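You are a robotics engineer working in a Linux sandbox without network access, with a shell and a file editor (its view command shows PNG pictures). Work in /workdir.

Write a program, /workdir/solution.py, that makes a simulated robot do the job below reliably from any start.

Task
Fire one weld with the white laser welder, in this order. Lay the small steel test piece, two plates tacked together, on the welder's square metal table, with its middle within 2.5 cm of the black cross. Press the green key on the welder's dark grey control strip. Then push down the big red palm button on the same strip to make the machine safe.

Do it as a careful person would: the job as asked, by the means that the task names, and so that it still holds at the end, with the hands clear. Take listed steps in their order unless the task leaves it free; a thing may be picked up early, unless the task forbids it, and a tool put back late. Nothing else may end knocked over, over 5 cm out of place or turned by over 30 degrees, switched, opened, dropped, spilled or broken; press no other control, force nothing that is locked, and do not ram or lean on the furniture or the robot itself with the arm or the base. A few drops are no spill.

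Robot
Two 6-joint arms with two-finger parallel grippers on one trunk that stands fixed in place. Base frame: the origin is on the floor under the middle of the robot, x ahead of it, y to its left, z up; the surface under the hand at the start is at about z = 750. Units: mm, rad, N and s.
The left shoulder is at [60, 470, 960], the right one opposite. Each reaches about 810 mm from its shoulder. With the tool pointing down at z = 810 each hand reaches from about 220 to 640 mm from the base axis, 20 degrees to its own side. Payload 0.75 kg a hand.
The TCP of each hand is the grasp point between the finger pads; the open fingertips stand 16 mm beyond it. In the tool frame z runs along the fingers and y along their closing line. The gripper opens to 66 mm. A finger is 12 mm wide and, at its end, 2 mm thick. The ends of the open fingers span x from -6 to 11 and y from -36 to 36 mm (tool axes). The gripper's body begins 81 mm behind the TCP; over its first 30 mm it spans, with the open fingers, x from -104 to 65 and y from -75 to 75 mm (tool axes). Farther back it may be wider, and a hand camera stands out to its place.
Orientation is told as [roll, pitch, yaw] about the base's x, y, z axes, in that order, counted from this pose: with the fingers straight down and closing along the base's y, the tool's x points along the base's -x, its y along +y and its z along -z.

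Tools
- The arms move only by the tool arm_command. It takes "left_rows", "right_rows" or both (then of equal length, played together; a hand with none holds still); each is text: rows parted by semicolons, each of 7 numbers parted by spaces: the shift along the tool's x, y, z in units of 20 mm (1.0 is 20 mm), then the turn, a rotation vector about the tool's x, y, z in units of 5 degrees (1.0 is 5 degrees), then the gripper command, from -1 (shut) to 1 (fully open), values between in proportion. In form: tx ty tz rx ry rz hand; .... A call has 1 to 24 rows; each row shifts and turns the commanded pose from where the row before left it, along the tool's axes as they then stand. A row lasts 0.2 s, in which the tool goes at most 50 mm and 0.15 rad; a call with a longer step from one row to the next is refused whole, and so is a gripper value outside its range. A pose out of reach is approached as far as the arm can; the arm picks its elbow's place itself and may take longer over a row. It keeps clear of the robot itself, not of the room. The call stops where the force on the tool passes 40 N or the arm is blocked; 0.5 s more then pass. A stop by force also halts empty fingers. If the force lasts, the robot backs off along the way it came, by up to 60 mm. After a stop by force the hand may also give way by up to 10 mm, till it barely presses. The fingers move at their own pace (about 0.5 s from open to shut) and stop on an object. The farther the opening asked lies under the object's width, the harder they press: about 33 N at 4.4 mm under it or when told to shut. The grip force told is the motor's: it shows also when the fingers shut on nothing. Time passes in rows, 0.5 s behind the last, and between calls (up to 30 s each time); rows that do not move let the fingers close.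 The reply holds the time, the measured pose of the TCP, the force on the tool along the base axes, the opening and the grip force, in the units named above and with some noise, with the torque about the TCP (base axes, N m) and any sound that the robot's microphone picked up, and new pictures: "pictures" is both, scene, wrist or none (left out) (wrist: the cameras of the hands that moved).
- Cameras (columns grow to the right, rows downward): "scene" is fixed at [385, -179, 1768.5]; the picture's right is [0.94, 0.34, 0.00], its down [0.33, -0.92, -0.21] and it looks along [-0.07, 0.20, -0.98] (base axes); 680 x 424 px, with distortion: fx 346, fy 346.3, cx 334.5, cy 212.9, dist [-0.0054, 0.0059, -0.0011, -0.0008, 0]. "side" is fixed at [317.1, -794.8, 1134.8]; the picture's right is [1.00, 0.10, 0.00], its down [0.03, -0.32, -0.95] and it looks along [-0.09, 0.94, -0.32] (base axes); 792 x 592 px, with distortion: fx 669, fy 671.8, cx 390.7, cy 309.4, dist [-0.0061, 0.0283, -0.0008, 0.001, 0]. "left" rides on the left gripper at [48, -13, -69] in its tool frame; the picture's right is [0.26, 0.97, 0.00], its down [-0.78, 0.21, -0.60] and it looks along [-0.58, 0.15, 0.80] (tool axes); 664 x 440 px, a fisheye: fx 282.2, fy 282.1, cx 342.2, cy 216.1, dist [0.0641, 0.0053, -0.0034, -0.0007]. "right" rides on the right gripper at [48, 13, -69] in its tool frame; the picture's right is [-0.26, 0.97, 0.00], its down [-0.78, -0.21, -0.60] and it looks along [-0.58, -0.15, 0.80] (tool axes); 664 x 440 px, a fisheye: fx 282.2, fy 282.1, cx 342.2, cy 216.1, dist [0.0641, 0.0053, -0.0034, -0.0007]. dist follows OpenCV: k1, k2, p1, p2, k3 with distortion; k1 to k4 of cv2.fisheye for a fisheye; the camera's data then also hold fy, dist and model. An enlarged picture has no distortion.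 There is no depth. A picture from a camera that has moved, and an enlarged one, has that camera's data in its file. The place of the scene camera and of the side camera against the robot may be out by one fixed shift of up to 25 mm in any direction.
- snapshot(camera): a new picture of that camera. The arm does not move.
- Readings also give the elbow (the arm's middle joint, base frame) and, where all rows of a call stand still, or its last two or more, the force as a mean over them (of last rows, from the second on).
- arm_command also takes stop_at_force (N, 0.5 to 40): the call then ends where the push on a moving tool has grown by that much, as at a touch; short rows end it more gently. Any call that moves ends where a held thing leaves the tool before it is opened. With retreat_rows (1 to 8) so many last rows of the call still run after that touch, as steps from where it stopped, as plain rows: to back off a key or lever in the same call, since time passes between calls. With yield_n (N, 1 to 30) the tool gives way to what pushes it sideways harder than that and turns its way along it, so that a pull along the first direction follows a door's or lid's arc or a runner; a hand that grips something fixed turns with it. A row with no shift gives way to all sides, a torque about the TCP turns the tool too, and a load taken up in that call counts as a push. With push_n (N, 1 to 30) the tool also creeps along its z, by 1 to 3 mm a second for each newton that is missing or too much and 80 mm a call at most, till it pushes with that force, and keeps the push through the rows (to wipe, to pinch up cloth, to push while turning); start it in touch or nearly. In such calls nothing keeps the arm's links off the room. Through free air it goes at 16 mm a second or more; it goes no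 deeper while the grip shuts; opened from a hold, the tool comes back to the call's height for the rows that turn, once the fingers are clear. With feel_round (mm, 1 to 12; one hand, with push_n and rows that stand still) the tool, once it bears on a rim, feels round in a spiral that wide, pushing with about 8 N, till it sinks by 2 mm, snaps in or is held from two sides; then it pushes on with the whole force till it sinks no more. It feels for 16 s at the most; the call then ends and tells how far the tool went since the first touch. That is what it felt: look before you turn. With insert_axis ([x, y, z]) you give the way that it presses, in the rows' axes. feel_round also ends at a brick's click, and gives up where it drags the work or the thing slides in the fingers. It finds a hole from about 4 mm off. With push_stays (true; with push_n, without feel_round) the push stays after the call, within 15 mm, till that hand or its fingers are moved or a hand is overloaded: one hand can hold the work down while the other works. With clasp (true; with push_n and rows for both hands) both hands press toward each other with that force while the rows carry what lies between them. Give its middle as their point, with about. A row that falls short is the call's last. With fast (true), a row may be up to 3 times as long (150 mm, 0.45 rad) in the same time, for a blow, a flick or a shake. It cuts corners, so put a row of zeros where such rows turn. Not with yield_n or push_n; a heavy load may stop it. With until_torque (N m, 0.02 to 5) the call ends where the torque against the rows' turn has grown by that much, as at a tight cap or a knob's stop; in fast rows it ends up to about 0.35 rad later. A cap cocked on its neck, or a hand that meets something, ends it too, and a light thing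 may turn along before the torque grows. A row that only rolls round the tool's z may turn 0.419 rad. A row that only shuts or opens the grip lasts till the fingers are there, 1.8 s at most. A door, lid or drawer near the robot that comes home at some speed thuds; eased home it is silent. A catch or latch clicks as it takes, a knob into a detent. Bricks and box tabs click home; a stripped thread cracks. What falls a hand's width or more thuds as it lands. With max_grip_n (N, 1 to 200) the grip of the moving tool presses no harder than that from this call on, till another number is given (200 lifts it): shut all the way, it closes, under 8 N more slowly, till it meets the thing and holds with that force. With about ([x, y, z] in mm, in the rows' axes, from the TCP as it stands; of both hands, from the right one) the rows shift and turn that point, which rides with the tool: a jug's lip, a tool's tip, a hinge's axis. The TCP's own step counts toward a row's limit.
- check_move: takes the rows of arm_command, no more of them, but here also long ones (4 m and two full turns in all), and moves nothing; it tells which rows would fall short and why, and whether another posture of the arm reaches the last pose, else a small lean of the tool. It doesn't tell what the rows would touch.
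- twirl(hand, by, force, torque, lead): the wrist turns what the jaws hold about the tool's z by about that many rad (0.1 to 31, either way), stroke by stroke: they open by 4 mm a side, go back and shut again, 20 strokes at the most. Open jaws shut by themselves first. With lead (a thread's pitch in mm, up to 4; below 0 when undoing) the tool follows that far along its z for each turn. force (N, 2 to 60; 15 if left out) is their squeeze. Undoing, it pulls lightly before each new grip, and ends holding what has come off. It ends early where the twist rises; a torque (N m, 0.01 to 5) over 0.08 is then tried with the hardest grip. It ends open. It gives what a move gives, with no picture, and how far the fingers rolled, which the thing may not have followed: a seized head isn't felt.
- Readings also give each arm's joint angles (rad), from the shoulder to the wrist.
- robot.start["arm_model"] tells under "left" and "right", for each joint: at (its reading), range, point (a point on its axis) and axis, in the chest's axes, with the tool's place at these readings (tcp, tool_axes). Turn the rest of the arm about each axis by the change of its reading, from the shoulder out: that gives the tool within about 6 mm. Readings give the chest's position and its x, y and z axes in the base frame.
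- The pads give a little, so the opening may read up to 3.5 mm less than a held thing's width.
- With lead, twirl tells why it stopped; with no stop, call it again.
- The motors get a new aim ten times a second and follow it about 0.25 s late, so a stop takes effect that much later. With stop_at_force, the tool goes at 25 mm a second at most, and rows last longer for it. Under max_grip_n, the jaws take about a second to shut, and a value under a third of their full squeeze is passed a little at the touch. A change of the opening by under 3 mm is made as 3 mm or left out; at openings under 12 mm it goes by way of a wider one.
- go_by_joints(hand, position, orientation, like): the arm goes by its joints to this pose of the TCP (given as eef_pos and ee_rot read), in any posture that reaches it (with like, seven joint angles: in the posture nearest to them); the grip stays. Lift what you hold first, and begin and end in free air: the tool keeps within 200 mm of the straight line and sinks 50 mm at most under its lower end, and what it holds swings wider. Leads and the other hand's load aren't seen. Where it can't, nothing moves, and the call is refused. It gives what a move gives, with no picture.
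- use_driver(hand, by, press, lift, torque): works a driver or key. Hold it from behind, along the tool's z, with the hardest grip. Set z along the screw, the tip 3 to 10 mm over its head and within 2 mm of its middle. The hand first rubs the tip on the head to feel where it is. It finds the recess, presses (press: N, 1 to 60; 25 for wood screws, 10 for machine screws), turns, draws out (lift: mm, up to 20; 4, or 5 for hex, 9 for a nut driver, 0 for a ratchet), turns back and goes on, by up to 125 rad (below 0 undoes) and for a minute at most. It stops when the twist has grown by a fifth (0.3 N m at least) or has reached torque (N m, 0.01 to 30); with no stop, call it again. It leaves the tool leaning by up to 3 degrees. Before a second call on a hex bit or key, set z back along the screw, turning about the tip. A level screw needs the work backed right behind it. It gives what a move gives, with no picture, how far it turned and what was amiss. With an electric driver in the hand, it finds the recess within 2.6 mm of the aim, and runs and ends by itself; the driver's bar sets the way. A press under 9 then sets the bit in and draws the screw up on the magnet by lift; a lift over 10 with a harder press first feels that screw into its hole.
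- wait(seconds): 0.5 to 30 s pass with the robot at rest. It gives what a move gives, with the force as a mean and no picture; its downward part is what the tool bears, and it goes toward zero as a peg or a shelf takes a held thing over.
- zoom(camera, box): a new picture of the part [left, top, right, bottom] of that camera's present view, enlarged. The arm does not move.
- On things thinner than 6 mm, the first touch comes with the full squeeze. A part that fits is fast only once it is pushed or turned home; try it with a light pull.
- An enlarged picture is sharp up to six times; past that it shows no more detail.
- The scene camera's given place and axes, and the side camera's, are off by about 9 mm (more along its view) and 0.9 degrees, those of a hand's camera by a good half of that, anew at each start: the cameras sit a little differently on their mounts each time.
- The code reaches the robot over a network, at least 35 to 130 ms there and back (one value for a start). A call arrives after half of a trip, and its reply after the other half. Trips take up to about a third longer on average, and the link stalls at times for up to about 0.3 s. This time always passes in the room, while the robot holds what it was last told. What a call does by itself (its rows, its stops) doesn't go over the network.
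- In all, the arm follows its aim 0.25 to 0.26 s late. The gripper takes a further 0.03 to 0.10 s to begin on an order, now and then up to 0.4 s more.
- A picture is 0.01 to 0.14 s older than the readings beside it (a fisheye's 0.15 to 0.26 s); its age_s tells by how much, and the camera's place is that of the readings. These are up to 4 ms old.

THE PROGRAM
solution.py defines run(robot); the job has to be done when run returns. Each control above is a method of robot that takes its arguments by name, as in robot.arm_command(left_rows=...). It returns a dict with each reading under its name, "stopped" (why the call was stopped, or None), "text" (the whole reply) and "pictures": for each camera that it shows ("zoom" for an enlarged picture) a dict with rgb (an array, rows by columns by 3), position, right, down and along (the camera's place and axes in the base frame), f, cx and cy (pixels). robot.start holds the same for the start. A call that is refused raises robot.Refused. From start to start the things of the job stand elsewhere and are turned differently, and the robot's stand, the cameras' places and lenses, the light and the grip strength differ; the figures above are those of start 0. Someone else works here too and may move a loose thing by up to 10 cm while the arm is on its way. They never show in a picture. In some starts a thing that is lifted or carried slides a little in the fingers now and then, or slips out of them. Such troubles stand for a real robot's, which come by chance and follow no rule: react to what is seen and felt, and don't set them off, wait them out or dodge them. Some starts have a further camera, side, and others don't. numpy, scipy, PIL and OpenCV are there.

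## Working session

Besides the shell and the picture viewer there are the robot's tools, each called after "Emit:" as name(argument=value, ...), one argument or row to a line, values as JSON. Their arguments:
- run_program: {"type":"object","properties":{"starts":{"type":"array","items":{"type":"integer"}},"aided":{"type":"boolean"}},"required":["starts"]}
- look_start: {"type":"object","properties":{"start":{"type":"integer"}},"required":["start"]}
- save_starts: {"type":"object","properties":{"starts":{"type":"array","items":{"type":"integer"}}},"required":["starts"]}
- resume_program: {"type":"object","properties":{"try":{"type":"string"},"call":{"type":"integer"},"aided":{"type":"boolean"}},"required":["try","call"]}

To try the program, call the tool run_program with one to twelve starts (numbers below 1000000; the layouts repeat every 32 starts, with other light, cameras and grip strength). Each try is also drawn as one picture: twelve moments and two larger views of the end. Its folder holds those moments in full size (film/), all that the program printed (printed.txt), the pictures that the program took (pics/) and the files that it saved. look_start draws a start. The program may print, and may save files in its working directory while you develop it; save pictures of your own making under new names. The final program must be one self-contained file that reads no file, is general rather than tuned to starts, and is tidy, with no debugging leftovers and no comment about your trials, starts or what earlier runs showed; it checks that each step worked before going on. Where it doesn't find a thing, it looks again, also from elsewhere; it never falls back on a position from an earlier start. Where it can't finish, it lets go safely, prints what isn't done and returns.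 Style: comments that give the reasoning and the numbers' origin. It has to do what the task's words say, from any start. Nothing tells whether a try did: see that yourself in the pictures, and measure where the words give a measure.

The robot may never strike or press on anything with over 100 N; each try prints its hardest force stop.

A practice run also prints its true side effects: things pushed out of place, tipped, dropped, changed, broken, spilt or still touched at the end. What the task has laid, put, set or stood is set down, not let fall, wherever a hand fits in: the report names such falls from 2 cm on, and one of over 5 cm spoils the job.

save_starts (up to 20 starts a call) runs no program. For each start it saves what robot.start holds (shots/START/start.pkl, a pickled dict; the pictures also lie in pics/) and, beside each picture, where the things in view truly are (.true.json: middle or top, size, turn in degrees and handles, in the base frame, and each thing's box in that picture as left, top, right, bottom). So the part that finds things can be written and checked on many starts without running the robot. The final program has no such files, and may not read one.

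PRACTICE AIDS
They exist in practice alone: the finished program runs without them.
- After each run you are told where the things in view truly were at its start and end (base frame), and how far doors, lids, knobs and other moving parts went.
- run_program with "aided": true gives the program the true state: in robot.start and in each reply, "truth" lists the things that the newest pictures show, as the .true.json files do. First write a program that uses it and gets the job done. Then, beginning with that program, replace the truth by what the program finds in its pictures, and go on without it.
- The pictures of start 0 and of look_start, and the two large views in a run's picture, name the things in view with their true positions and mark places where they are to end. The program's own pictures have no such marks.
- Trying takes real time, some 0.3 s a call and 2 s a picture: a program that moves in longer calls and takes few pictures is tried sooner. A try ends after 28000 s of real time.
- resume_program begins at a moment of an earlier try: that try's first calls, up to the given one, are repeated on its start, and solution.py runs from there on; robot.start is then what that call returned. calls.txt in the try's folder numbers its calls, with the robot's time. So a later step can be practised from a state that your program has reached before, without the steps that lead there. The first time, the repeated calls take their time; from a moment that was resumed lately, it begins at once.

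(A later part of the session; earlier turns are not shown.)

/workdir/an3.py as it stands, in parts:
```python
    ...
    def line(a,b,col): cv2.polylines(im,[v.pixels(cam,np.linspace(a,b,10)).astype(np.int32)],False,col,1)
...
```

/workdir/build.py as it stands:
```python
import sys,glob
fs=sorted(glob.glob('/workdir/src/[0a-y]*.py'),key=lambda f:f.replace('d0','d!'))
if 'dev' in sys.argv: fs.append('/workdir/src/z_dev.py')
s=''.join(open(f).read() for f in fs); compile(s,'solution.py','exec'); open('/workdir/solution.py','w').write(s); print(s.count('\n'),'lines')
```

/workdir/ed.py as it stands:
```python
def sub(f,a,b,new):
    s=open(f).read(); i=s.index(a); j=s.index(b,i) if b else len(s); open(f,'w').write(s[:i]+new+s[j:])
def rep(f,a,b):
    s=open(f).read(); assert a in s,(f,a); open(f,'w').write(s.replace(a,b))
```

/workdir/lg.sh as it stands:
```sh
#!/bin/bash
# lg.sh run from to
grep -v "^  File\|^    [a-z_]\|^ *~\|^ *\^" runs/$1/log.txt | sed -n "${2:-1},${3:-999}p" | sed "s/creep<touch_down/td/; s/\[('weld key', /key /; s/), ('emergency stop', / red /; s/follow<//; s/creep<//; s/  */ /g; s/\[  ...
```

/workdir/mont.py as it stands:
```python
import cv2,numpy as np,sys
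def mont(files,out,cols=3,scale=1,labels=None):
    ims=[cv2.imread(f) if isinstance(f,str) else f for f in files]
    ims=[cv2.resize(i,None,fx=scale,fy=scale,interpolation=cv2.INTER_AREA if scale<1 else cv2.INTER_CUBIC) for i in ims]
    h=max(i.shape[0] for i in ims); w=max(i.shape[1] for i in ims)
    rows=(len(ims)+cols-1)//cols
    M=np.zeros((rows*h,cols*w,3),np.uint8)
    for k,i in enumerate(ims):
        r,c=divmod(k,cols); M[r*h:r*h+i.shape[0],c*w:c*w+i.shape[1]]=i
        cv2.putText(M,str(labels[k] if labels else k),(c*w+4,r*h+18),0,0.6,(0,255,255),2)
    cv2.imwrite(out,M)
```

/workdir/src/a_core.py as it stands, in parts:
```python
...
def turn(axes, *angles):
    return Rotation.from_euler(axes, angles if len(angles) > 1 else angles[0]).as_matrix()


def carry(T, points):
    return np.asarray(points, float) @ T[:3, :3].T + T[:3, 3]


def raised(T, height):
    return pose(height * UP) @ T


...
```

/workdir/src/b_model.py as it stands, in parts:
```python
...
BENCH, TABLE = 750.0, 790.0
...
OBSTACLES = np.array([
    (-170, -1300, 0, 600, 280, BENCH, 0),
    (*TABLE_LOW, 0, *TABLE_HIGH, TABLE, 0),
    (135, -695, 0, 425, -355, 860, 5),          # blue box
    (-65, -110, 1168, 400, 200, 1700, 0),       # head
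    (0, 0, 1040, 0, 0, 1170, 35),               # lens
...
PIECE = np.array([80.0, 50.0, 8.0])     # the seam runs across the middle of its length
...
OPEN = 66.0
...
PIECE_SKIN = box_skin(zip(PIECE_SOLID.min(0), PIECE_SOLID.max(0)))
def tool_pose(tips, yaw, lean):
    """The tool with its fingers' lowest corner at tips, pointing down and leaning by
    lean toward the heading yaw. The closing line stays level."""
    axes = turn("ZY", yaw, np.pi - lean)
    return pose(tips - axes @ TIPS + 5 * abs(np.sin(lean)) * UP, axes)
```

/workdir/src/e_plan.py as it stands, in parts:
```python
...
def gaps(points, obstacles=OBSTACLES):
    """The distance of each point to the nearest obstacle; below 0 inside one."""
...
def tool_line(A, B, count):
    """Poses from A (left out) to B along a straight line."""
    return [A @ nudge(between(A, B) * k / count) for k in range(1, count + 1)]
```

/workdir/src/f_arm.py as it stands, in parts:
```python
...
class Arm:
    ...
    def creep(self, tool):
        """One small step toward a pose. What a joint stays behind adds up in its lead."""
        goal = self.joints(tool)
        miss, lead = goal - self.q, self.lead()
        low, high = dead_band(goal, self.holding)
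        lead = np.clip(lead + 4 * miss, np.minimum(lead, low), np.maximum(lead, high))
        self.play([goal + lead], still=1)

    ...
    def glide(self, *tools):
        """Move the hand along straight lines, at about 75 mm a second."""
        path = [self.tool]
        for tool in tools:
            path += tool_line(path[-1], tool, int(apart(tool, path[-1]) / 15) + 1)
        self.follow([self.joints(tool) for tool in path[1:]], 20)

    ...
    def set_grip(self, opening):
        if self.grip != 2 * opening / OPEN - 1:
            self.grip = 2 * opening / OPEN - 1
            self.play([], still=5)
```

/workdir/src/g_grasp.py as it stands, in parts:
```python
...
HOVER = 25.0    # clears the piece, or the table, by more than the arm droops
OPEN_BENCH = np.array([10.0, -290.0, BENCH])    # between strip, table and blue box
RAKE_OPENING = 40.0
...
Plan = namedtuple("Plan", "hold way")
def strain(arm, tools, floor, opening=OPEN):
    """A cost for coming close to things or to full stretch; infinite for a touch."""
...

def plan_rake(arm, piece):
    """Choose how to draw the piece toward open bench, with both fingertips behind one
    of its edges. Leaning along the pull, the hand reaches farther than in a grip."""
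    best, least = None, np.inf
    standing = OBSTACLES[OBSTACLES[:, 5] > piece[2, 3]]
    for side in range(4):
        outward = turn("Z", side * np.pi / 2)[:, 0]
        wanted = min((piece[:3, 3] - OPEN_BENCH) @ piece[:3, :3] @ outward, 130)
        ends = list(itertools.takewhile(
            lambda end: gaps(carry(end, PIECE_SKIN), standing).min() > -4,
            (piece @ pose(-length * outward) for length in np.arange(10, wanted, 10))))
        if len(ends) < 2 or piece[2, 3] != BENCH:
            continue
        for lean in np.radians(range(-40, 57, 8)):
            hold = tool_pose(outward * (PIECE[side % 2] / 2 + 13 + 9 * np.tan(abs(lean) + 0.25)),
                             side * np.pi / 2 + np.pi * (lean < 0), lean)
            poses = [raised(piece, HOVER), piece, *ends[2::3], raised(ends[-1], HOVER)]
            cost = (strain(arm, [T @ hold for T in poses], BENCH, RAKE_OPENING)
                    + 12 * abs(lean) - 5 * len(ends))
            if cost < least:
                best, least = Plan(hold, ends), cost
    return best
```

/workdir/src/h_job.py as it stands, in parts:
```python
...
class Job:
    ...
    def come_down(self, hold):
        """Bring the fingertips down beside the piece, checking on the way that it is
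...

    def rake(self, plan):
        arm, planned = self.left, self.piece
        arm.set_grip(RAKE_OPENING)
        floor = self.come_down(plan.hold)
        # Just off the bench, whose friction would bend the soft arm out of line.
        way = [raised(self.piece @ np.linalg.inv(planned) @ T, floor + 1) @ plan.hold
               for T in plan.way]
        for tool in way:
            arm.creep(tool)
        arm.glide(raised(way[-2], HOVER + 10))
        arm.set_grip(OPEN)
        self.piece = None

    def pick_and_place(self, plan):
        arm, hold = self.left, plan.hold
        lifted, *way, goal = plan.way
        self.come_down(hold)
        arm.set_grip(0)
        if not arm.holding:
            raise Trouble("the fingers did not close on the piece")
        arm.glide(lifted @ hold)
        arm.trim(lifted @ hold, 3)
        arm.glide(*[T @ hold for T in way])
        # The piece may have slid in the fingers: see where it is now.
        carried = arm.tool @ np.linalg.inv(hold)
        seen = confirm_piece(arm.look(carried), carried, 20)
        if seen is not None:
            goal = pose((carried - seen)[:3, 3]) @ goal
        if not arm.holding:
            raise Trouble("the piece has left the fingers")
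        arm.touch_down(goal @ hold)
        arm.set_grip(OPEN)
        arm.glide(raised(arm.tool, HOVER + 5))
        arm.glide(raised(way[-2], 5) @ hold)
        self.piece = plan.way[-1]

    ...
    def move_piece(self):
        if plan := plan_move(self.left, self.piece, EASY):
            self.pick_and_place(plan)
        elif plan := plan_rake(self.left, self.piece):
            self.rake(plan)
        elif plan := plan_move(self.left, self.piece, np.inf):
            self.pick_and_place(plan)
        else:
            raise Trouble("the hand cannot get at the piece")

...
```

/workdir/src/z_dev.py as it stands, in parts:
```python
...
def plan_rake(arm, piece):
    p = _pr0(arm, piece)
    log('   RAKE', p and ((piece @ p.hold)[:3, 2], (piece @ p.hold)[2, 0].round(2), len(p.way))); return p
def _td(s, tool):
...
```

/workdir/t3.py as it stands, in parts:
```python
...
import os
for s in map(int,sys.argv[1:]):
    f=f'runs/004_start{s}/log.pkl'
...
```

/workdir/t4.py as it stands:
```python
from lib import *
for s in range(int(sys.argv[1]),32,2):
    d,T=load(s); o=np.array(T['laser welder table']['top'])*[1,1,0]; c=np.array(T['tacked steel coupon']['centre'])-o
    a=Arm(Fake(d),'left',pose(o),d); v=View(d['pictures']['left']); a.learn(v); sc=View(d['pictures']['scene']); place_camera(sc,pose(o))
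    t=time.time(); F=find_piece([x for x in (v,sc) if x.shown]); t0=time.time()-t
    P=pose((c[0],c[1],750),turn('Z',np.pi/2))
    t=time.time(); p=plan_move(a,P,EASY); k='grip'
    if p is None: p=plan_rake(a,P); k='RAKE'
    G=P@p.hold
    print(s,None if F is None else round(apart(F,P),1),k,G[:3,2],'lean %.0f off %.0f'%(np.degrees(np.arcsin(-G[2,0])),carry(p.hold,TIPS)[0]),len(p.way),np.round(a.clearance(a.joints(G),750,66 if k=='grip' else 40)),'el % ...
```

```bash
cd /workdir && export OMP_NUM_THREADS=1; python3 - <<'E'
from ed import *
sub('src/g_grasp.py',"def plan_rake",None,'''def plan_rake(arm, piece):
    """Tool poses, in the piece's frame, that draw it toward open bench with both
    fingertips behind one edge. Leaning along the pull, the hand reaches farther than
    in a grip; it may begin a little askew, which gains some more."""
    if piece[2, 3] != BENCH:
        return None
    best, least = None, np.inf
    standing = OBSTACLES[OBSTACLES[:, 5] > BENCH]
    for side in range(4):
        heading, edge = side * np.pi / 2, PIECE[side % 2] / 2
        outward = turn("Z", heading)[:, 0]
        wanted = min((piece[:3, 3] - OPEN_BENCH) @ piece[:3, :3] @ outward, 120)
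        length = 0
        while length < wanted and gaps(carry(piece, PIECE_SKIN - (length + 10) * outward),
                                       standing).min() > -4:
            length += 10
        if length < 20:
            continue
        for lean, skew in itertools.product(np.radians(range(-40, 57, 8)), (0, -0.25, 0.25)):
            yaw = heading + np.pi * (lean < 0)
            # The slanting finger meets the piece's top edge this far ahead of its tip.
            ahead = 5 * np.cos(lean) + PIECE[2] * np.tan(abs(lean) + 0.25)
            first = tool_pose((edge + ahead + 5 + 20 * abs(skew)) * outward, yaw + skew, lean)
            last = tool_pose((edge + ahead - length) * outward, yaw, lean)
            tools = [first] + tool_line(first, last, length // 8 + 1)
            checked = [raised(first, HOVER), *tools[::4], raised(last, HOVER)]
            cost = (strain(arm, [piece @ T for T in checked], BENCH, RAKE_OPENING)
                    + 12 * abs(lean) + 20 * abs(skew) - 0.5 * length)
            if cost < least:
                best, least = tools, cost
    return best


''')
sub('src/h_job.py',"    def rake(","    def pick_and",'''    def rake(self, tools):
        arm = self.left
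        arm.set_grip(RAKE_OPENING)
        floor = self.come_down(tools[0])
        # Just off the bench, whose friction would bend the soft arm out of line.
        way = [raised(self.piece, floor + 1) @ tool for tool in tools]
        for tool in way:
            arm.creep(tool)
        arm.glide(raised(way[-2], HOVER + 10))
        arm.set_grip(OPEN)
        self.piece = None

''')
rep('src/h_job.py',"""        elif plan := plan_rake(self.left, self.piece):
            self.rake(plan)""","""        elif tools := plan_rake(self.left, self.piece):
            self.rake(tools)""")
rep('src/z_dev.py',"((piece @ p.hold)[:3, 2], (piece @ p.hold)[2, 0].round(2), len(p.way))","((piece @ p[0])[:3, 2], float((piece @ p[0])[2, 0].round(2)), len(p))")
rep('t4.py',"p=plan_rake(a,P); k='RAKE'","p=plan_rake(a,P); p=Plan(p[0],p); k='RAKE'")
rep('t4.py',"range(int(sys.argv[1]),32,2)","map(int,sys.argv[1:])")
E
python3 t4.py 12 28 30 14 16 > o0.txt 2>&1 & python3 t4.py 1 5 15 18 20 26 > o1.txt 2>&1; wait; cat o0.txt o1.txt | sort -n -s; python3 build.py dev
```

```text
1 2.2 RAKE [ 0.5 -0.1 -0.8] lean 32 off -0 17 [23. 43.] el 0.84 t 1.3 0.5
5 2.6 RAKE [ 0.5 -0.1 -0.8] lean -32 off -0 17 [19. 40.] el 1.04 t 1.2 0.6
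12 0.8 RAKE [ 0.6 -0.2 -0.8] lean 40 off -0 17 [22. 40.] el 0.78 t 1.5 0.4
14 2.4 grip [-0.  -0.4 -0.9] lean -24 off 0 7 [17. 45.] el 0.95 t 1.2 4.3
15 1.7 RAKE [ 0.3 -0.  -1. ] lean 16 off -0 12 [34.  6.] el 0.86 t 1.2 1.5
16 3.1 grip [-0.  -0.4 -0.9] lean -24 off 0 7 [33. 24.] el 1.26 t 1.1 2.6
18 0.6 grip [ 0.   0.4 -0.9] lean -24 off 0 7 [44. 14.] el 0.85 t 1.2 0.6
20 2.1 grip [-0.  -0.4 -0.9] lean -24 off 0 7 [23. 32.] el 1.17 t 1.2 1.2
26 0.9 grip [ 0.   0.3 -0.9] lean -20 off 0 7 [58. 15.] el 0.78 t 1.2 1.2
28 1.1 RAKE [ 0.4 -0.  -0.9] lean -24 off -0 17 [34. 10.] el 0.86 t 1.2 0.5
30 0.9 grip [-0.  -0.6 -0.8] lean -40 off 0 7 [16. 12.] el 0.77 t 1.2 1.2
1282 lines
```

Emit:
run_program(
  starts=[12,28,30,15],
  aided=true,
)

```text
start 12: the program ran to its end; ended at 217 s after 92 calls; force stops 0; side effects: none; picture: runs/010_start12/film.png
truly, at the start (base frame, mm): tacked steel coupon middle [565.0, 41.0, 754.0], turned -90.0 degrees; laser welder table top [420.0, 300.0, 790.0], turned -90.0 degrees; laser welder weld key middle [330.0, -120.0, 756.0], slid to -0.0 (shut 0.0, open 4.0); laser welder emergency stop middle [330.0, -400.0, 774.0], slid to 0.0 (shut 0.0, open 8.0); laser welder main switch middle [330.0, 0.0, 761.0], turned to 90.0 degrees (shut 0.0, open 90.0)
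truly, at the end (base frame, mm): tacked steel coupon middle [608.0, 86.0, 754.0], turned -89.0 degrees; laser welder table top [420.0, 300.0, 790.0], turned -90.0 degrees; laser welder weld key middle [330.0, -120.0, 756.0], slid to -0.0 (shut 0.0, open 4.0); laser welder emergency stop middle [330.0, -400.0, 774.0], slid to 0.0 (shut 0.0, open 8.0); scanner turntable power switch middle [287.0, -692.0, 742.0], turned to -0.0 degrees (shut 0.0, open 50.0); laser welder main switch middle [330.0, 0.0, 761.0], turned to 90.0 degrees (shut 0.0, open 90.0); scanner turntable platter middle [420.0, -780.0, 782.0], turned to 0.0 degrees (shut 0.0, open 360.0)
truly, parts that move: laser welder weld key slides from 0 (shut) to 4 (open) mm: -0 at the start, -0 to -0 on the way, -0 at the end; laser welder emergency stop slides from 0 (shut) to 8 (open) mm: 0 at the start, 0 to 0 on the way, 0 at the end; laser welder main switch turns from 0 (shut) to 90 (open) degrees: 90 at the start, 90 to 90 on the way, 90 at the end; scanner turntable power switch turns from 0 (shut) to 50 (open) degrees: -0 at the start, -0 to -0 on the way, -0 at the end; scanner turntable platter turns from 0 (shut) to 360 (open) degrees: 0 at the start, 0 to 0 on the way, 0 at the end
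Trying again: the piece is not where it was
Trying again: the piece is not where it was
Trying again: the piece is not where it was
Trying again: the piece is not where it was
Trying again: the piece is not where it was
Trying again: the piece is not where it was
Trying again: the piece is not where it was
Trying again: the piece is not where it was
Trying again: the piece is not where it was
Trying again: the piece is not where it was
Not done: lay the piece on the cross, fire the weld, push the red butt

start 28: the program ran to its end; ended at 209 s after 115 calls; force stops 2, the hardest at 46 N; side effects: none; picture: runs/010_start28/film.png
truly, at the start (base frame, mm): tacked steel coupon middle [571.0, 137.0, 754.0], turned -90.0 degrees; laser welder table top [420.0, 350.0, 790.0], turned -90.0 degrees; laser welder weld key middle [330.0, -70.0, 756.0], slid to -0.0 (shut 0.0, open 4.0); laser welder emergency stop middle [330.0, -350.0, 774.0], slid to 0.0 (shut 0.0, open 8.0); laser welder main switch middle [330.0, 50.0, 761.0], turned to 90.0 degrees (shut 0.0, open 90.0)
truly, at the end (base frame, mm): tacked steel coupon middle [425.0, 353.0, 794.0], turned -57.0 degrees; laser welder table top [420.0, 350.0, 790.0], turned -90.0 degrees; laser welder weld key middle [330.0, -70.0, 756.0], slid to -0.0 (shut 0.0, open 4.0); laser welder emergency stop middle [330.0, -350.0, 766.0], slid to 8.0 (shut 0.0, open 8.0); laser welder main switch middle [330.0, 50.0, 761.0], turned to 90.0 degrees (shut 0.0, open 90.0); scanner turntable power switch middle [287.0, -642.0, 742.0], turned to -0.0 degrees (shut 0.0, open 50.0)
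truly, parts that move: laser welder weld key slides from 0 (shut) to 4 (open) mm: -0 at the start, -0 to 4 on the way, -0 at the end; laser welder emergency stop slides from 0 (shut) to 8 (open) mm: 0 at the start, 0 to 8 on the way, 8 at the end; laser welder main switch turns from 0 (shut) to 90 (open) degrees: 90 at the start, 90 to 90 on the way, 90 at the end; scanner turntable power switch turns from 0 (shut) to 50 (open) degrees: -0 at the start, -0 to -0 on the way, -0 at the end; scanner turntable platter turns from 0 (shut) to 360 (open) degrees: 0 at the start, 0 to 0 on the way, 0 at the end
Trying again: the piece is not where it was
Trying again: stopped in row 1 (left hand): the force on the tool pass
Trying again: stopped in row 5 (left hand): the held thing left the to
The push on the red button ended early: stopped in row 2 (right hand):
Done: the piece lies on the cross, one weld is fired, the machine is s

start 30: the program ran to its end; ended at 129 s after 70 calls; force stops 0; side effects: none; picture: runs/010_start30/film.png
truly, at the start (base frame, mm): tacked steel coupon middle [494.0, -55.0, 754.0], turned -90.0 degrees; laser welder table top [420.0, 300.0, 790.0], turned -90.0 degrees; laser welder weld key middle [330.0, -120.0, 756.0], slid to -0.0 (shut 0.0, open 4.0); laser welder emergency stop middle [330.0, -400.0, 774.0], slid to 0.0 (shut 0.0, open 8.0); laser welder main switch middle [330.0, 0.0, 761.0], turned to 90.0 degrees (shut 0.0, open 90.0)
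truly, at the end (base frame, mm): tacked steel coupon middle [422.0, 297.0, 794.0], turned -69.0 degrees; laser welder table top [420.0, 300.0, 790.0], turned -90.0 degrees; laser welder weld key middle [330.0, -120.0, 756.0], slid to -0.0 (shut 0.0, open 4.0); laser welder emergency stop middle [330.0, -400.0, 766.0], slid to 8.0 (shut 0.0, open 8.0); scanner turntable power switch middle [287.0, -692.0, 742.0], turned to -0.0 degrees (shut 0.0, open 50.0); laser welder main switch middle [330.0, 0.0, 761.0], turned to 90.0 degrees (shut 0.0, open 90.0); scanner turntable platter middle [420.0, -780.0, 782.0], turned to 0.0 degrees (shut 0.0, open 360.0)
truly, parts that move: laser welder weld key slides from 0 (shut) to 4 (open) mm: -0 at the start, -0 to 4 on the way, -0 at the end; laser welder emergency stop slides from 0 (shut) to 8 (open) mm: 0 at the start, 0 to 8 on the way, 8 at the end; laser welder main switch turns from 0 (shut) to 90 (open) degrees: 90 at the start, 90 to 90 on the way, 90 at the end; scanner turntable power switch turns from 0 (shut) to 50 (open) degrees: -0 at the start, -0 to -0 on the way, -0 at the end; scanner turntable platter turns from 0 (shut) to 360 (open) degrees: 0 at the start, 0 to 0 on the way, 0 at the end
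Done: the piece lies on the cross, one weld is fired, the machine is s

start 15: the program ran to its end; ended at 187 s after 104 calls; force stops 0; side effects: none; picture: runs/010_start15/film.png
truly, at the start (base frame, mm): tacked steel coupon middle [509.0, 94.0, 754.0], turned -90.0 degrees; laser welder table top [420.0, 300.0, 790.0], turned -90.0 degrees; laser welder weld key middle [330.0, -120.0, 756.0], slid to -0.0 (shut 0.0, open 4.0); laser welder emergency stop middle [330.0, -400.0, 774.0], slid to 0.0 (shut 0.0, open 8.0); laser welder main switch middle [330.0, 0.0, 761.0], turned to 90.0 degrees (shut 0.0, open 90.0)
truly, at the end (base frame, mm): tacked steel coupon middle [421.0, 300.0, 794.0], turned -57.0 degrees; laser welder table top [420.0, 300.0, 790.0], turned -90.0 degrees; laser welder weld key middle [330.0, -120.0, 756.0], slid to -0.0 (shut 0.0, open 4.0); laser welder emergency stop middle [330.0, -400.0, 766.0], slid to 8.0 (shut 0.0, open 8.0); scanner turntable power switch middle [287.0, -692.0, 742.0], turned to -0.0 degrees (shut 0.0, open 50.0); laser welder main switch middle [330.0, 0.0, 761.0], turned to 90.0 degrees (shut 0.0, open 90.0); scanner turntable platter middle [420.0, -780.0, 782.0], turned to 0.0 degrees (shut 0.0, open 360.0)
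truly, parts that move: laser welder weld key slides from 0 (shut) to 4 (open) mm: -0 at the start, -0 to 4 on the way, -0 at the end; laser welder emergency stop slides from 0 (shut) to 8 (open) mm: 0 at the start, 0 to 8 on the way, 8 at the end; laser welder main switch turns from 0 (shut) to 90 (open) degrees: 90 at the start, 90 to 90 on the way, 90 at the end; scanner turntable power switch turns from 0 (shut) to 50 (open) degrees: -0 at the start, -0 to -0 on the way, -0 at the end; scanner turntable platter turns from 0 (shut) to 360 (open) degrees: 0 at the start, 0 to 0 on the way, 0 at the end
Done: the piece lies on the cross, one weld is fired, the machine is s
```

```bash
cd /workdir && ./lg.sh 010_start12 | grep "match\|RAKE\|PIECE\|UNCON\|TRUTH" | uniq | head -24; ./lg.sh 010_start28 | grep -v "LOOK\|match" | sed -n '8,200p' | grep -v " r travel\| r glide\|r trim" | uniq | cut -c1-125; python3 -c "
from mont import *
mont(['runs/010_start12/look%02d.jpg'%k for k in (4,7,10)]+['runs/010_start28/look%02d.jpg'%k for k in (4,7,8)],'v/m.png',3,.7)"
```

```text
 TRUTH [145. -259. 754.] -90.0 key -0.0 red 0.0)]
 match scene 0.70 (([145., -258., 750.]), 90.5)
 match scene 0.41 (([-98.7, -95.1, 790. ]), 125.4)
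 match 2 0.58 (([145.6, -258.7, 750. ]), 88.9)
 PIECE (([145., -258., 750.]), 90.5)
 RAKE (([0.6, -0.2, -0.8]), -0.64, 17)
 TRUTH [145. -259. 754.] -90.0 key -0.0 red 0.0)]
 UNCONFIRMED 4
 TRUTH [145. -259. 754.] -90.0 key -0.0 red 0.0)]
 match scene 0.43 (([144.6, -297.6, 750. ]), 91.4)
 PIECE None
 TRUTH [145. -259. 754.] -90.0 key -0.0 red 0.0)]
 match 7 0.61 (([144.6, -259.4, 750. ]), 88.9)
 match scene 0.69 (([145., -258., 750.]), 90.5)
 PIECE (([145., -258., 750.]), 90.5)
 RAKE (([0.6, -0.2, -0.8]), -0.64, 17)
 TRUTH [145. -259. 754.] -90.0 key -0.0 red 0.0)]
 UNCONFIRMED 9
 TRUTH [145. -259. 754.] -90.0 key -0.0 red 0.0)]
 match scene 0.47 (([144.4, -297.7, 750. ]), 90.5)
 PIECE None
 TRUTH [188. -214. 754.] -89.0 key -0.0 red 0.0)]
 match 12 0.58 (([188., -213., 750.]), 90.5)
 match 12 0.32 (([-3. , 19.5, 790. ]), 15.0)
 RAKE (([0.4, -0. , -0.9]), 0.41, 17)
4 t 13.4 l take_command<set_grip [-152.2 -257.6 1063.4] lead [0 -4 0 1 1 0] F [-0.3, -0.4, 4.3] w 66.0 
5 t 15.2 l set_grip<rake [-152.3 -257.4 1062.3] lead [0 -5 -1 0 0 0] F [-2.5, 5.5, -1.9] w 40.0 
6 t 20.8 l travel [104.3 -261.2 803.1] lead [145 59 -138 51 -64 687] F [-18.2, 18.0, 2.7] w 40.0 
7 t 22.7 l travel [190.5 -210.8 810.3] lead [2 -9 -12 2 -6 -1] F [-22.0, 16.5, 2.4] w 40.0 
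 TRUTH [70. -244. 754.] -90.0 key -0.0 red 0.0)]
 UNCONFIRMED 4
SAY Trying again: the piece is not where it was
9 t 26.0 l set_grip<let_go [193.1 -210.6 809.6] lead [1 -9 -14 1 -2 0] F [-24.3, 17.9, 2.5] w 66.0 
 TRUTH [70. -244. 754.] -90.0 key -0.0 red 0.0)]
 PIECE (([68.4, -243.4, 750. ]), 90.5)
 PLAN lean -24.0 z [0. -0.4 -0.9] off 0.0 spin 30.0 via [-120. 0.] el 1.36 [22. 28.]
12 t 37.2 l travel [102.2 -286.7 814.1] lead [178 -137 210 -533 98 -2077] F [-17.3, 15.2, 2.3] w 66.0 
13 t 42.6 l travel [78.3 -252.6 800.6] lead [53 -88 75 -172 36 -641] F [19.6, -14.7, -6.0] w 66.0 
14 t 45.7 l travel [66. -241.6 808. ] lead [2 -46 -5 -2 0 -4] F [4.7, -4.8, -8.7] w 66.0 
 TRUTH [70. -244. 754.] -90.0 key -0.0 red 0.0)]
16 t 49.4 l travel [69.7 -240.4 776.3] lead [-5 -9 5 1 -8 -1] F [6.4, -3.1, 5.3] w 66.0 
 TRUTH [70. -244. 754.] -90.0 key -0.0 red 0.0)]
18 t 52.1 l trim [67.5 -241.5 767.6] lead [-3 -14 -4 6 4 -11] F [8.1, -4.4, 1.7] w 66.0 
19 t 53.1 l trim [67.9 -240.2 768.9] lead [3 -18 -12 -5 0 0] F [-14.8, 7.7, 0.4] w 66.0 
20 t 54.1 l sink [69.6 -241.9 762.9] lead [5 -7 -8 -7 4 3] F [-8.1, 3.9, 4.0] w 66.0 
21 t 55.1 l sink [69.8 -242.1 760.9] lead [5 -3 -5 -3 3 3] F [2.7, -2.2, 5.4] w 66.0 
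22 t 56.1 l sink [68.6 -240.5 755.1] lead [3 -9 -8 3 4 1] F [-10.6, 5.3, 3.8] w 66.0 
23 t 57.0 l sink [68.2 -240.1 754. ] lead [-3 -2 -10 -6 -8 10] F [-16.5, 12.0, 7.8] w 65.8 
24 t 58.0 l sink [68.6 -241. 754.2] lead [-4 3 -12 -6 -15 1] F [-20.0, 14.5, 12.3] w 66.0 
25 t 59.0 l bear<sink [68.7 -241. 754.2] lead [-4 9 -7 -2 -14 1] F [-19.0, 15.8, 15.8] w 66.0 
 TOUCH 2.1 miss [0. 0.2] [-0.1 0. 0.6]
26 t 59.8 l set_grip<pick_and_place [66.4 -242.7 754.1] lead [-2 6 -2 5 -25 -2] F [4.5, -3.7, 3.1] w 55.1 stops so far: 1, th
SAY Trying again: stopped in row 1 (left hand): the force on the tool passed its limit at 40 N (the readings are from after t
27 t 61.6 l set_grip<let_go [65.8 -242.8 754. ] lead [1 1 -1 -3 0 0] F [-0.7, 0.4, 3.4] w 65.1 stops so far: 1, the hardest a
28 t 62.9 l glide [70.1 -245. 790.5] lead [2 -22 -13 2 13 -3] F [5.6, -5.0, -8.2] w 66.0 stops so far: 1, the hardest at 40 N
 TRUTH [67. -245. 754.] -89.0 key -0.0 red 0.0)]
 PIECE (([67. , -241.6, 750. ]), 90.7)
 PLAN lean -24.0 z [0. -0.4 -0.9] off 0.0 spin 30.0 via [-120. 0.] el 1.38 [22. 26.]
31 t 71.8 l travel [69.1 -241.9 820.8] lead [1 -21 -22 1 12 -4] F [-2.3, 1.4, -7.6] w 66.0 stops so far: 1, the hardest at 40
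 TRUTH [67. -245. 754.] -89.0 key -0.0 red 0.0)]
33 t 75.4 l travel [71.7 -242.7 789.6] lead [-3 18 -1 -5 6 5] F [4.6, -3.3, 5.4] w 66.0 stops so far: 1, the hardest at 40 N
 TRUTH [67. -245. 754.] -89.0 key -0.0 red 0.0)]
35 t 77.8 l trim [66.7 -241.5 768.8] lead [-2 18 -15 -11 3 7] F [-15.2, 11.0, 5.0] w 66.0 stops so far: 1, the hardest at 40 
36 t 78.8 l sink [67.5 -244. 763.4] lead [3 18 -16 -5 6 3] F [-16.4, 9.9, 4.4] w 66.0 stops so far: 1, the hardest at 40 N
37 t 79.8 l sink [67.6 -242.8 759.2] lead [3 16 -13 3 6 1] F [-14.5, 9.3, 4.6] w 66.0 stops so far: 1, the hardest at 40 N
38 t 80.8 l sink [68.5 -242.4 756.5] lead [0 14 0 -1 2 -1] F [-1.9, 0.2, 4.6] w 66.0 stops so far: 1, the hardest at 40 N
39 t 81.7 l sink [68.3 -242.8 755.4] lead [-1 17 2 -5 4 1] F [3.9, -0.6, 5.1] w 66.0 stops so far: 1, the hardest at 40 N
40 t 82.7 l sink [68. -242.9 754. ] lead [1 18 1 -2 7 0] F [2.9, -1.8, 5.5] w 66.0 stops so far: 1, the hardest at 40 N
41 t 83.7 l sink [67.9 -243. 753.9] lead [-1 22 2 3 6 2] F [6.5, -3.1, 7.1] w 66.0 stops so far: 1, the hardest at 40 N
42 t 84.7 l bear<sink [68. -242.9 753.9] lead [-2 28 6 7 8 4] F [6.9, -3.9, 10.6] w 66.0 stops so far: 1, the hardest at 40 N
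 TOUCH 1.8 miss [0.9 -0.5] [0.2 0.2 -0.2]
43 t 86.4 l set_grip<pick_and_place [64.5 -243.2 753.5] lead [1 29 4 6 -2 2] F [5.9, -2.9, 13.7] w 49.8 stops so far: 1, the 
44 t 88.4 l glide [72.9 -245.5 793.5] lead [3 -24 -13 -1 8 0] F [3.6, -2.3, -0.8] w 0.0 stops so far: 1, the hardest at 40 N|
SAY Trying again: stopped in row 5 (left hand): the held thing left the tool; the commanded pose is now the measured one
45 t 90.3 l set_grip<let_go [72.9 -245.7 793.5] lead [0 -1 2 0 -2 -3] F [3.2, -1.9, 0.0] w 66.0 stops so far: 1, the hardest 
 TRUTH [71. -245. 754.] -88.0 key -0.0 red 0.0)]
 PIECE (([72. , -241.6, 750. ]), 94.1)
 PLAN lean -24.0 z [0. -0.4 -0.9] off 0.0 spin 30.0 via [-120. 0.] el 1.38 [22. 23.]
48 t 98.4 l travel [74.6 -244.3 822.2] lead [1 -26 -11 8 4 -8] F [-0.2, -0.9, -8.1] w 66.0 stops so far: 1, the hardest at 40
 TRUTH [71. -245. 754.] -88.0 key -0.0 red 0.0)]
50 t 101.9 l travel [74.9 -243.2 788.7] lead [2 14 2 -1 -2 7] F [-2.0, 0.1, 4.6] w 66.0 stops so far: 1, the hardest at 40 N
 TRUTH [71. -245. 754.] -88.0 key -0.0 red 0.0)]
52 t 104.7 l trim [72.6 -241.9 770.9] lead [-2 16 2 -1 0 -2] F [4.6, -2.6, 5.6] w 66.0 stops so far: 1, the hardest at 40 N
53 t 105.7 l sink [70.9 -241.3 763.7] lead [0 15 4 -8 -6 8] F [0.5, 0.8, 5.1] w 66.0 stops so far: 1, the hardest at 40 N
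54 t 106.7 l sink [71.2 -242.7 759.4] lead [3 13 7 -5 -10 4] F [-0.2, 0.4, 5.2] w 66.0 stops so far: 1, the hardest at 40 N
55 t 107.6 l sink [74.1 -242.3 758. ] lead [4 15 6 -6 1 9] F [5.6, -3.8, 4.1] w 66.0 stops so far: 1, the hardest at 40 N
56 t 108.6 l sink [71.8 -241.6 754.6] lead [3 13 1 1 2 2] F [-8.5, 4.5, 3.9] w 66.0 stops so far: 1, the hardest at 40 N
57 t 109.6 l sink [71.3 -241.2 753.2] lead [-4 15 -4 5 -8 -1] F [-10.8, 8.8, 6.8] w 66.0 stops so far: 1, the hardest at 40 N
58 t 110.5 l sink [71.6 -241.6 753.3] lead [-4 20 -4 4 -16 1] F [-14.7, 11.8, 11.9] w 66.0 stops so far: 1, the hardest at 40
59 t 111.5 l bear<sink [71.8 -241.5 753.1] lead [-3 27 -2 3 -10 10] F [-8.5, 8.7, 15.7] w 66.0 stops so far: 1, the hardest a
 TOUCH 1.1 miss [-0.2 0.1] [0. -0.1 -0.1]
60 t 113.3 l set_grip<pick_and_place [69.9 -243.1 753.1] lead [1 27 -1 5 -13 6] F [-14.5, 11.7, 15.5] w 49.8 stops so far: 1,
61 t 114.8 l glide [74.9 -243.5 785.8] lead [1 -40 -4 0 -5 -1] F [-3.2, 1.7, -11.7] w 49.8 stops so far: 1, the hardest at 40
62 t 115.8 l trim [75.5 -243.6 785.8] lead [-1 -3 4 -4 -7 1] F [6.3, -4.5, -1.1] w 49.8 stops so far: 1, the hardest at 40 N
63 t 116.8 l trim [75.2 -243.3 784.1] lead [-2 8 5 -2 -1 1] F [6.5, -2.9, 3.0] w 49.8 stops so far: 1, the hardest at 40 N
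64 t 117.8 l trim [70.3 -240.3 775.7] lead [-2 8 2 -3 -3 4] F [-6.6, 3.5, 1.7] w 49.8 stops so far: 1, the hardest at 40 N
65 t 123.2 l glide [-46.3 -80.2 823.9] lead [258 38 -63 13 44 65] F [13.7, -7.8, -8.3] w 49.8 stops so far: 1, the hardest at
66 t 125.9 l glide [4.7 -3.7 828. ] lead [3 14 -13 25 -2 -19] F [-14.0, 0.8, -1.1] w 49.8 stops so far: 1, the hardest at 40 
 TRUTH [6. -8. 830.] -57.0 key -0.0 red 0.0)]
68 t 128.7 l sink [2.8 3.8 816.7] lead [9 13 2 18 3 -10] F [1.2, -1.2, 2.8] w 49.8 stops so far: 1, the hardest at 40 N
69 t 129.7 l sink [3.1 4.4 809.4] lead [9 14 4 9 -3 2] F [3.8, -0.7, 3.7] w 49.8 stops so far: 1, the hardest at 40 N
70 t 130.6 l sink [2.3 3.9 803.8] lead [5 14 2 29 -3 -21] F [3.7, -1.0, 4.5] w 49.8 stops so far: 1, the hardest at 40 N
71 t 131.6 l sink [-0.1 4.6 798.3] lead [-1 11 0 29 -9 -22] F [-1.0, 1.6, 3.8] w 49.8 stops so far: 1, the hardest at 40 N
72 t 132.6 l sink [3.1 2.4 798. ] lead [4 13 1 22 -10 -15] F [0.7, -0.5, 3.5] w 49.8 stops so far: 1, the hardest at 40 N
73 t 133.6 l bear<sink [1.4 3.1 795. ] lead [3 12 0 28 -5 -25] F [-4.5, -0.6, 1.6] w 49.8 stops so far: 1, the hardest at 40 
74 t 134.5 l sink [1.3 4.5 794. ] lead [5 16 -7 27 -9 -21] F [-12.3, 2.2, 5.0] w 49.8 stops so far: 1, the hardest at 40 N
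75 t 135.7 l sink [2.9 3.9 793.9] lead [4 20 -7 14 -15 -6] F [-14.2, 3.5, 11.5] w 49.8 stops so far: 1, the hardest at 40 N
76 t 136.7 l bear<sink [4.8 3.5 794.1] lead [3 23 -3 37 -8 -26] F [-3.6, 1.3, 12.2] w 49.8 stops so far: 1, the hardest at 40
 TOUCH 1.9 miss [2.8 -1.7] [0.2 1. -0.2]
77 t 138.4 l set_grip<pick_and_place [7.7 6.7 794.4] lead [-2 23 -1 32 2 -11] F [-7.7, 2.7, 7.2] w 65.3 stops so far: 1, the 
78 t 140.0 l glide [10.1 3.9 829.2] lead [-1 -18 -12 29 2 -26] F [-2.4, -0.8, -10.9] w 65.8 stops so far: 1, the hardest at 4
79 t 142.0 l glide [-47.4 -3. 828. ] lead [-4 -10 3 33 -7 -32] F [13.1, -0.4, -4.4] w 65.8 stops so far: 1, the hardest at 40
80 t 147.4 l park_and_check [-218.1 -8.7 928.7] lead [-22 -36 -22 39 60 94] F [1.8, 0.2, -11.3] w 65.8 stops so far: 1, the h
81 t 148.6 l park_and_check [-221.4 -0.7 937.3] lead [-3 -2 -13 2 10 9] F [2.0, -0.1, -10.2] w 65.8 stops so far: 1, the hard
 TRUTH [5. 3. 794.] -57.0 key -0.0 red 0.0)]
84 t 153.0 r set_grip<fire_weld [-113.1 -669.1 917.3] lead [-3 -27 2 -1 -1 1] F [-2.2, -3.1, -1.6] w 0.0 stops so far: 1, the
 TRUTH [5. 3. 794.] -57.0 key -0.0 red 0.0)]
 DISPLAY 20 READY
 TRUTH [5. 3. 794.] -57.0 key -0.0 red 0.0)]
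92 t 169.8 r sink [-92.6 -420.2 761.1] lead [-2 -21 11 -10 -7 6] F [-2.2, 0.1, 3.9] w 0.0 stops so far: 1, the hardest at 40 
93 t 170.8 r sink [-92.3 -420.9 756.4] lead [-3 -9 5 -15 -8 11] F [-5.4, -6.9, 10.4] w 0.0 heard: click|stops so far: 1, the 
94 t 171.8 r sink [-92. -420.9 756.3] lead [-4 -3 -1 -20 -27 14] F [-12.0, -14.8, 19.9] w 0.0 stops so far: 1, the hardest at
 TRUTH [5. 3. 794.] -57.0 key -0.0 red 0.0)]
 DISPLAY 23 DONE
 TRUTH [5. 3. 794.] -57.0 key -0.0 red 0.0)]
106 t 191.7 r sink [-90.8 -699.7 793.8] lead [-5 -16 6 -5 -10 0] F [0.0, -0.4, 5.5] w 0.0 stops so far: 1, the hardest at 40 
107 t 192.6 r sink [-89.9 -699.5 788.9] lead [-7 -14 9 -4 -7 -1] F [4.5, 2.5, 7.2] w 0.0 stops so far: 1, the hardest at 40 N
108 t 193.6 r sink [-92. -700.9 782.9] lead [-8 -14 7 -1 -3 -1] F [-2.7, -0.1, 4.9] w 0.0 stops so far: 1, the hardest at 40 
109 t 194.6 r sink [-93.4 -701.7 779.3] lead [-9 -9 8 4 -21 -7] F [-5.0, -1.7, 18.1] w 0.0 heard: click|stops so far: 1, the 
110 t 195.6 r sink [-93.1 -701. 779.9] lead [-8 6 10 0 -48 -4] F [-3.0, -0.7, 1.3] w 0.2 stops so far: 2, the hardest at 46 N
SAY The push on the red button ended early: stopped in row 2 (right hand): the force on the tool passed its limit at 46 N (th
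 TRUTH [5. 3. 794.] -57.0 key -0.0 red 8.0)]
 DISPLAY 26 E-STOP
SAY Done: the piece lies on the cross, one weld is fired, the machine is stopped.
115 t 209.2 l clear_hands [-221.3 -4.4 937.6] lead [-5 4 -13 5 13 4] F [-4.6, 2.6, -1.3] w 65.8 stops so far: 2, the hardest 
```

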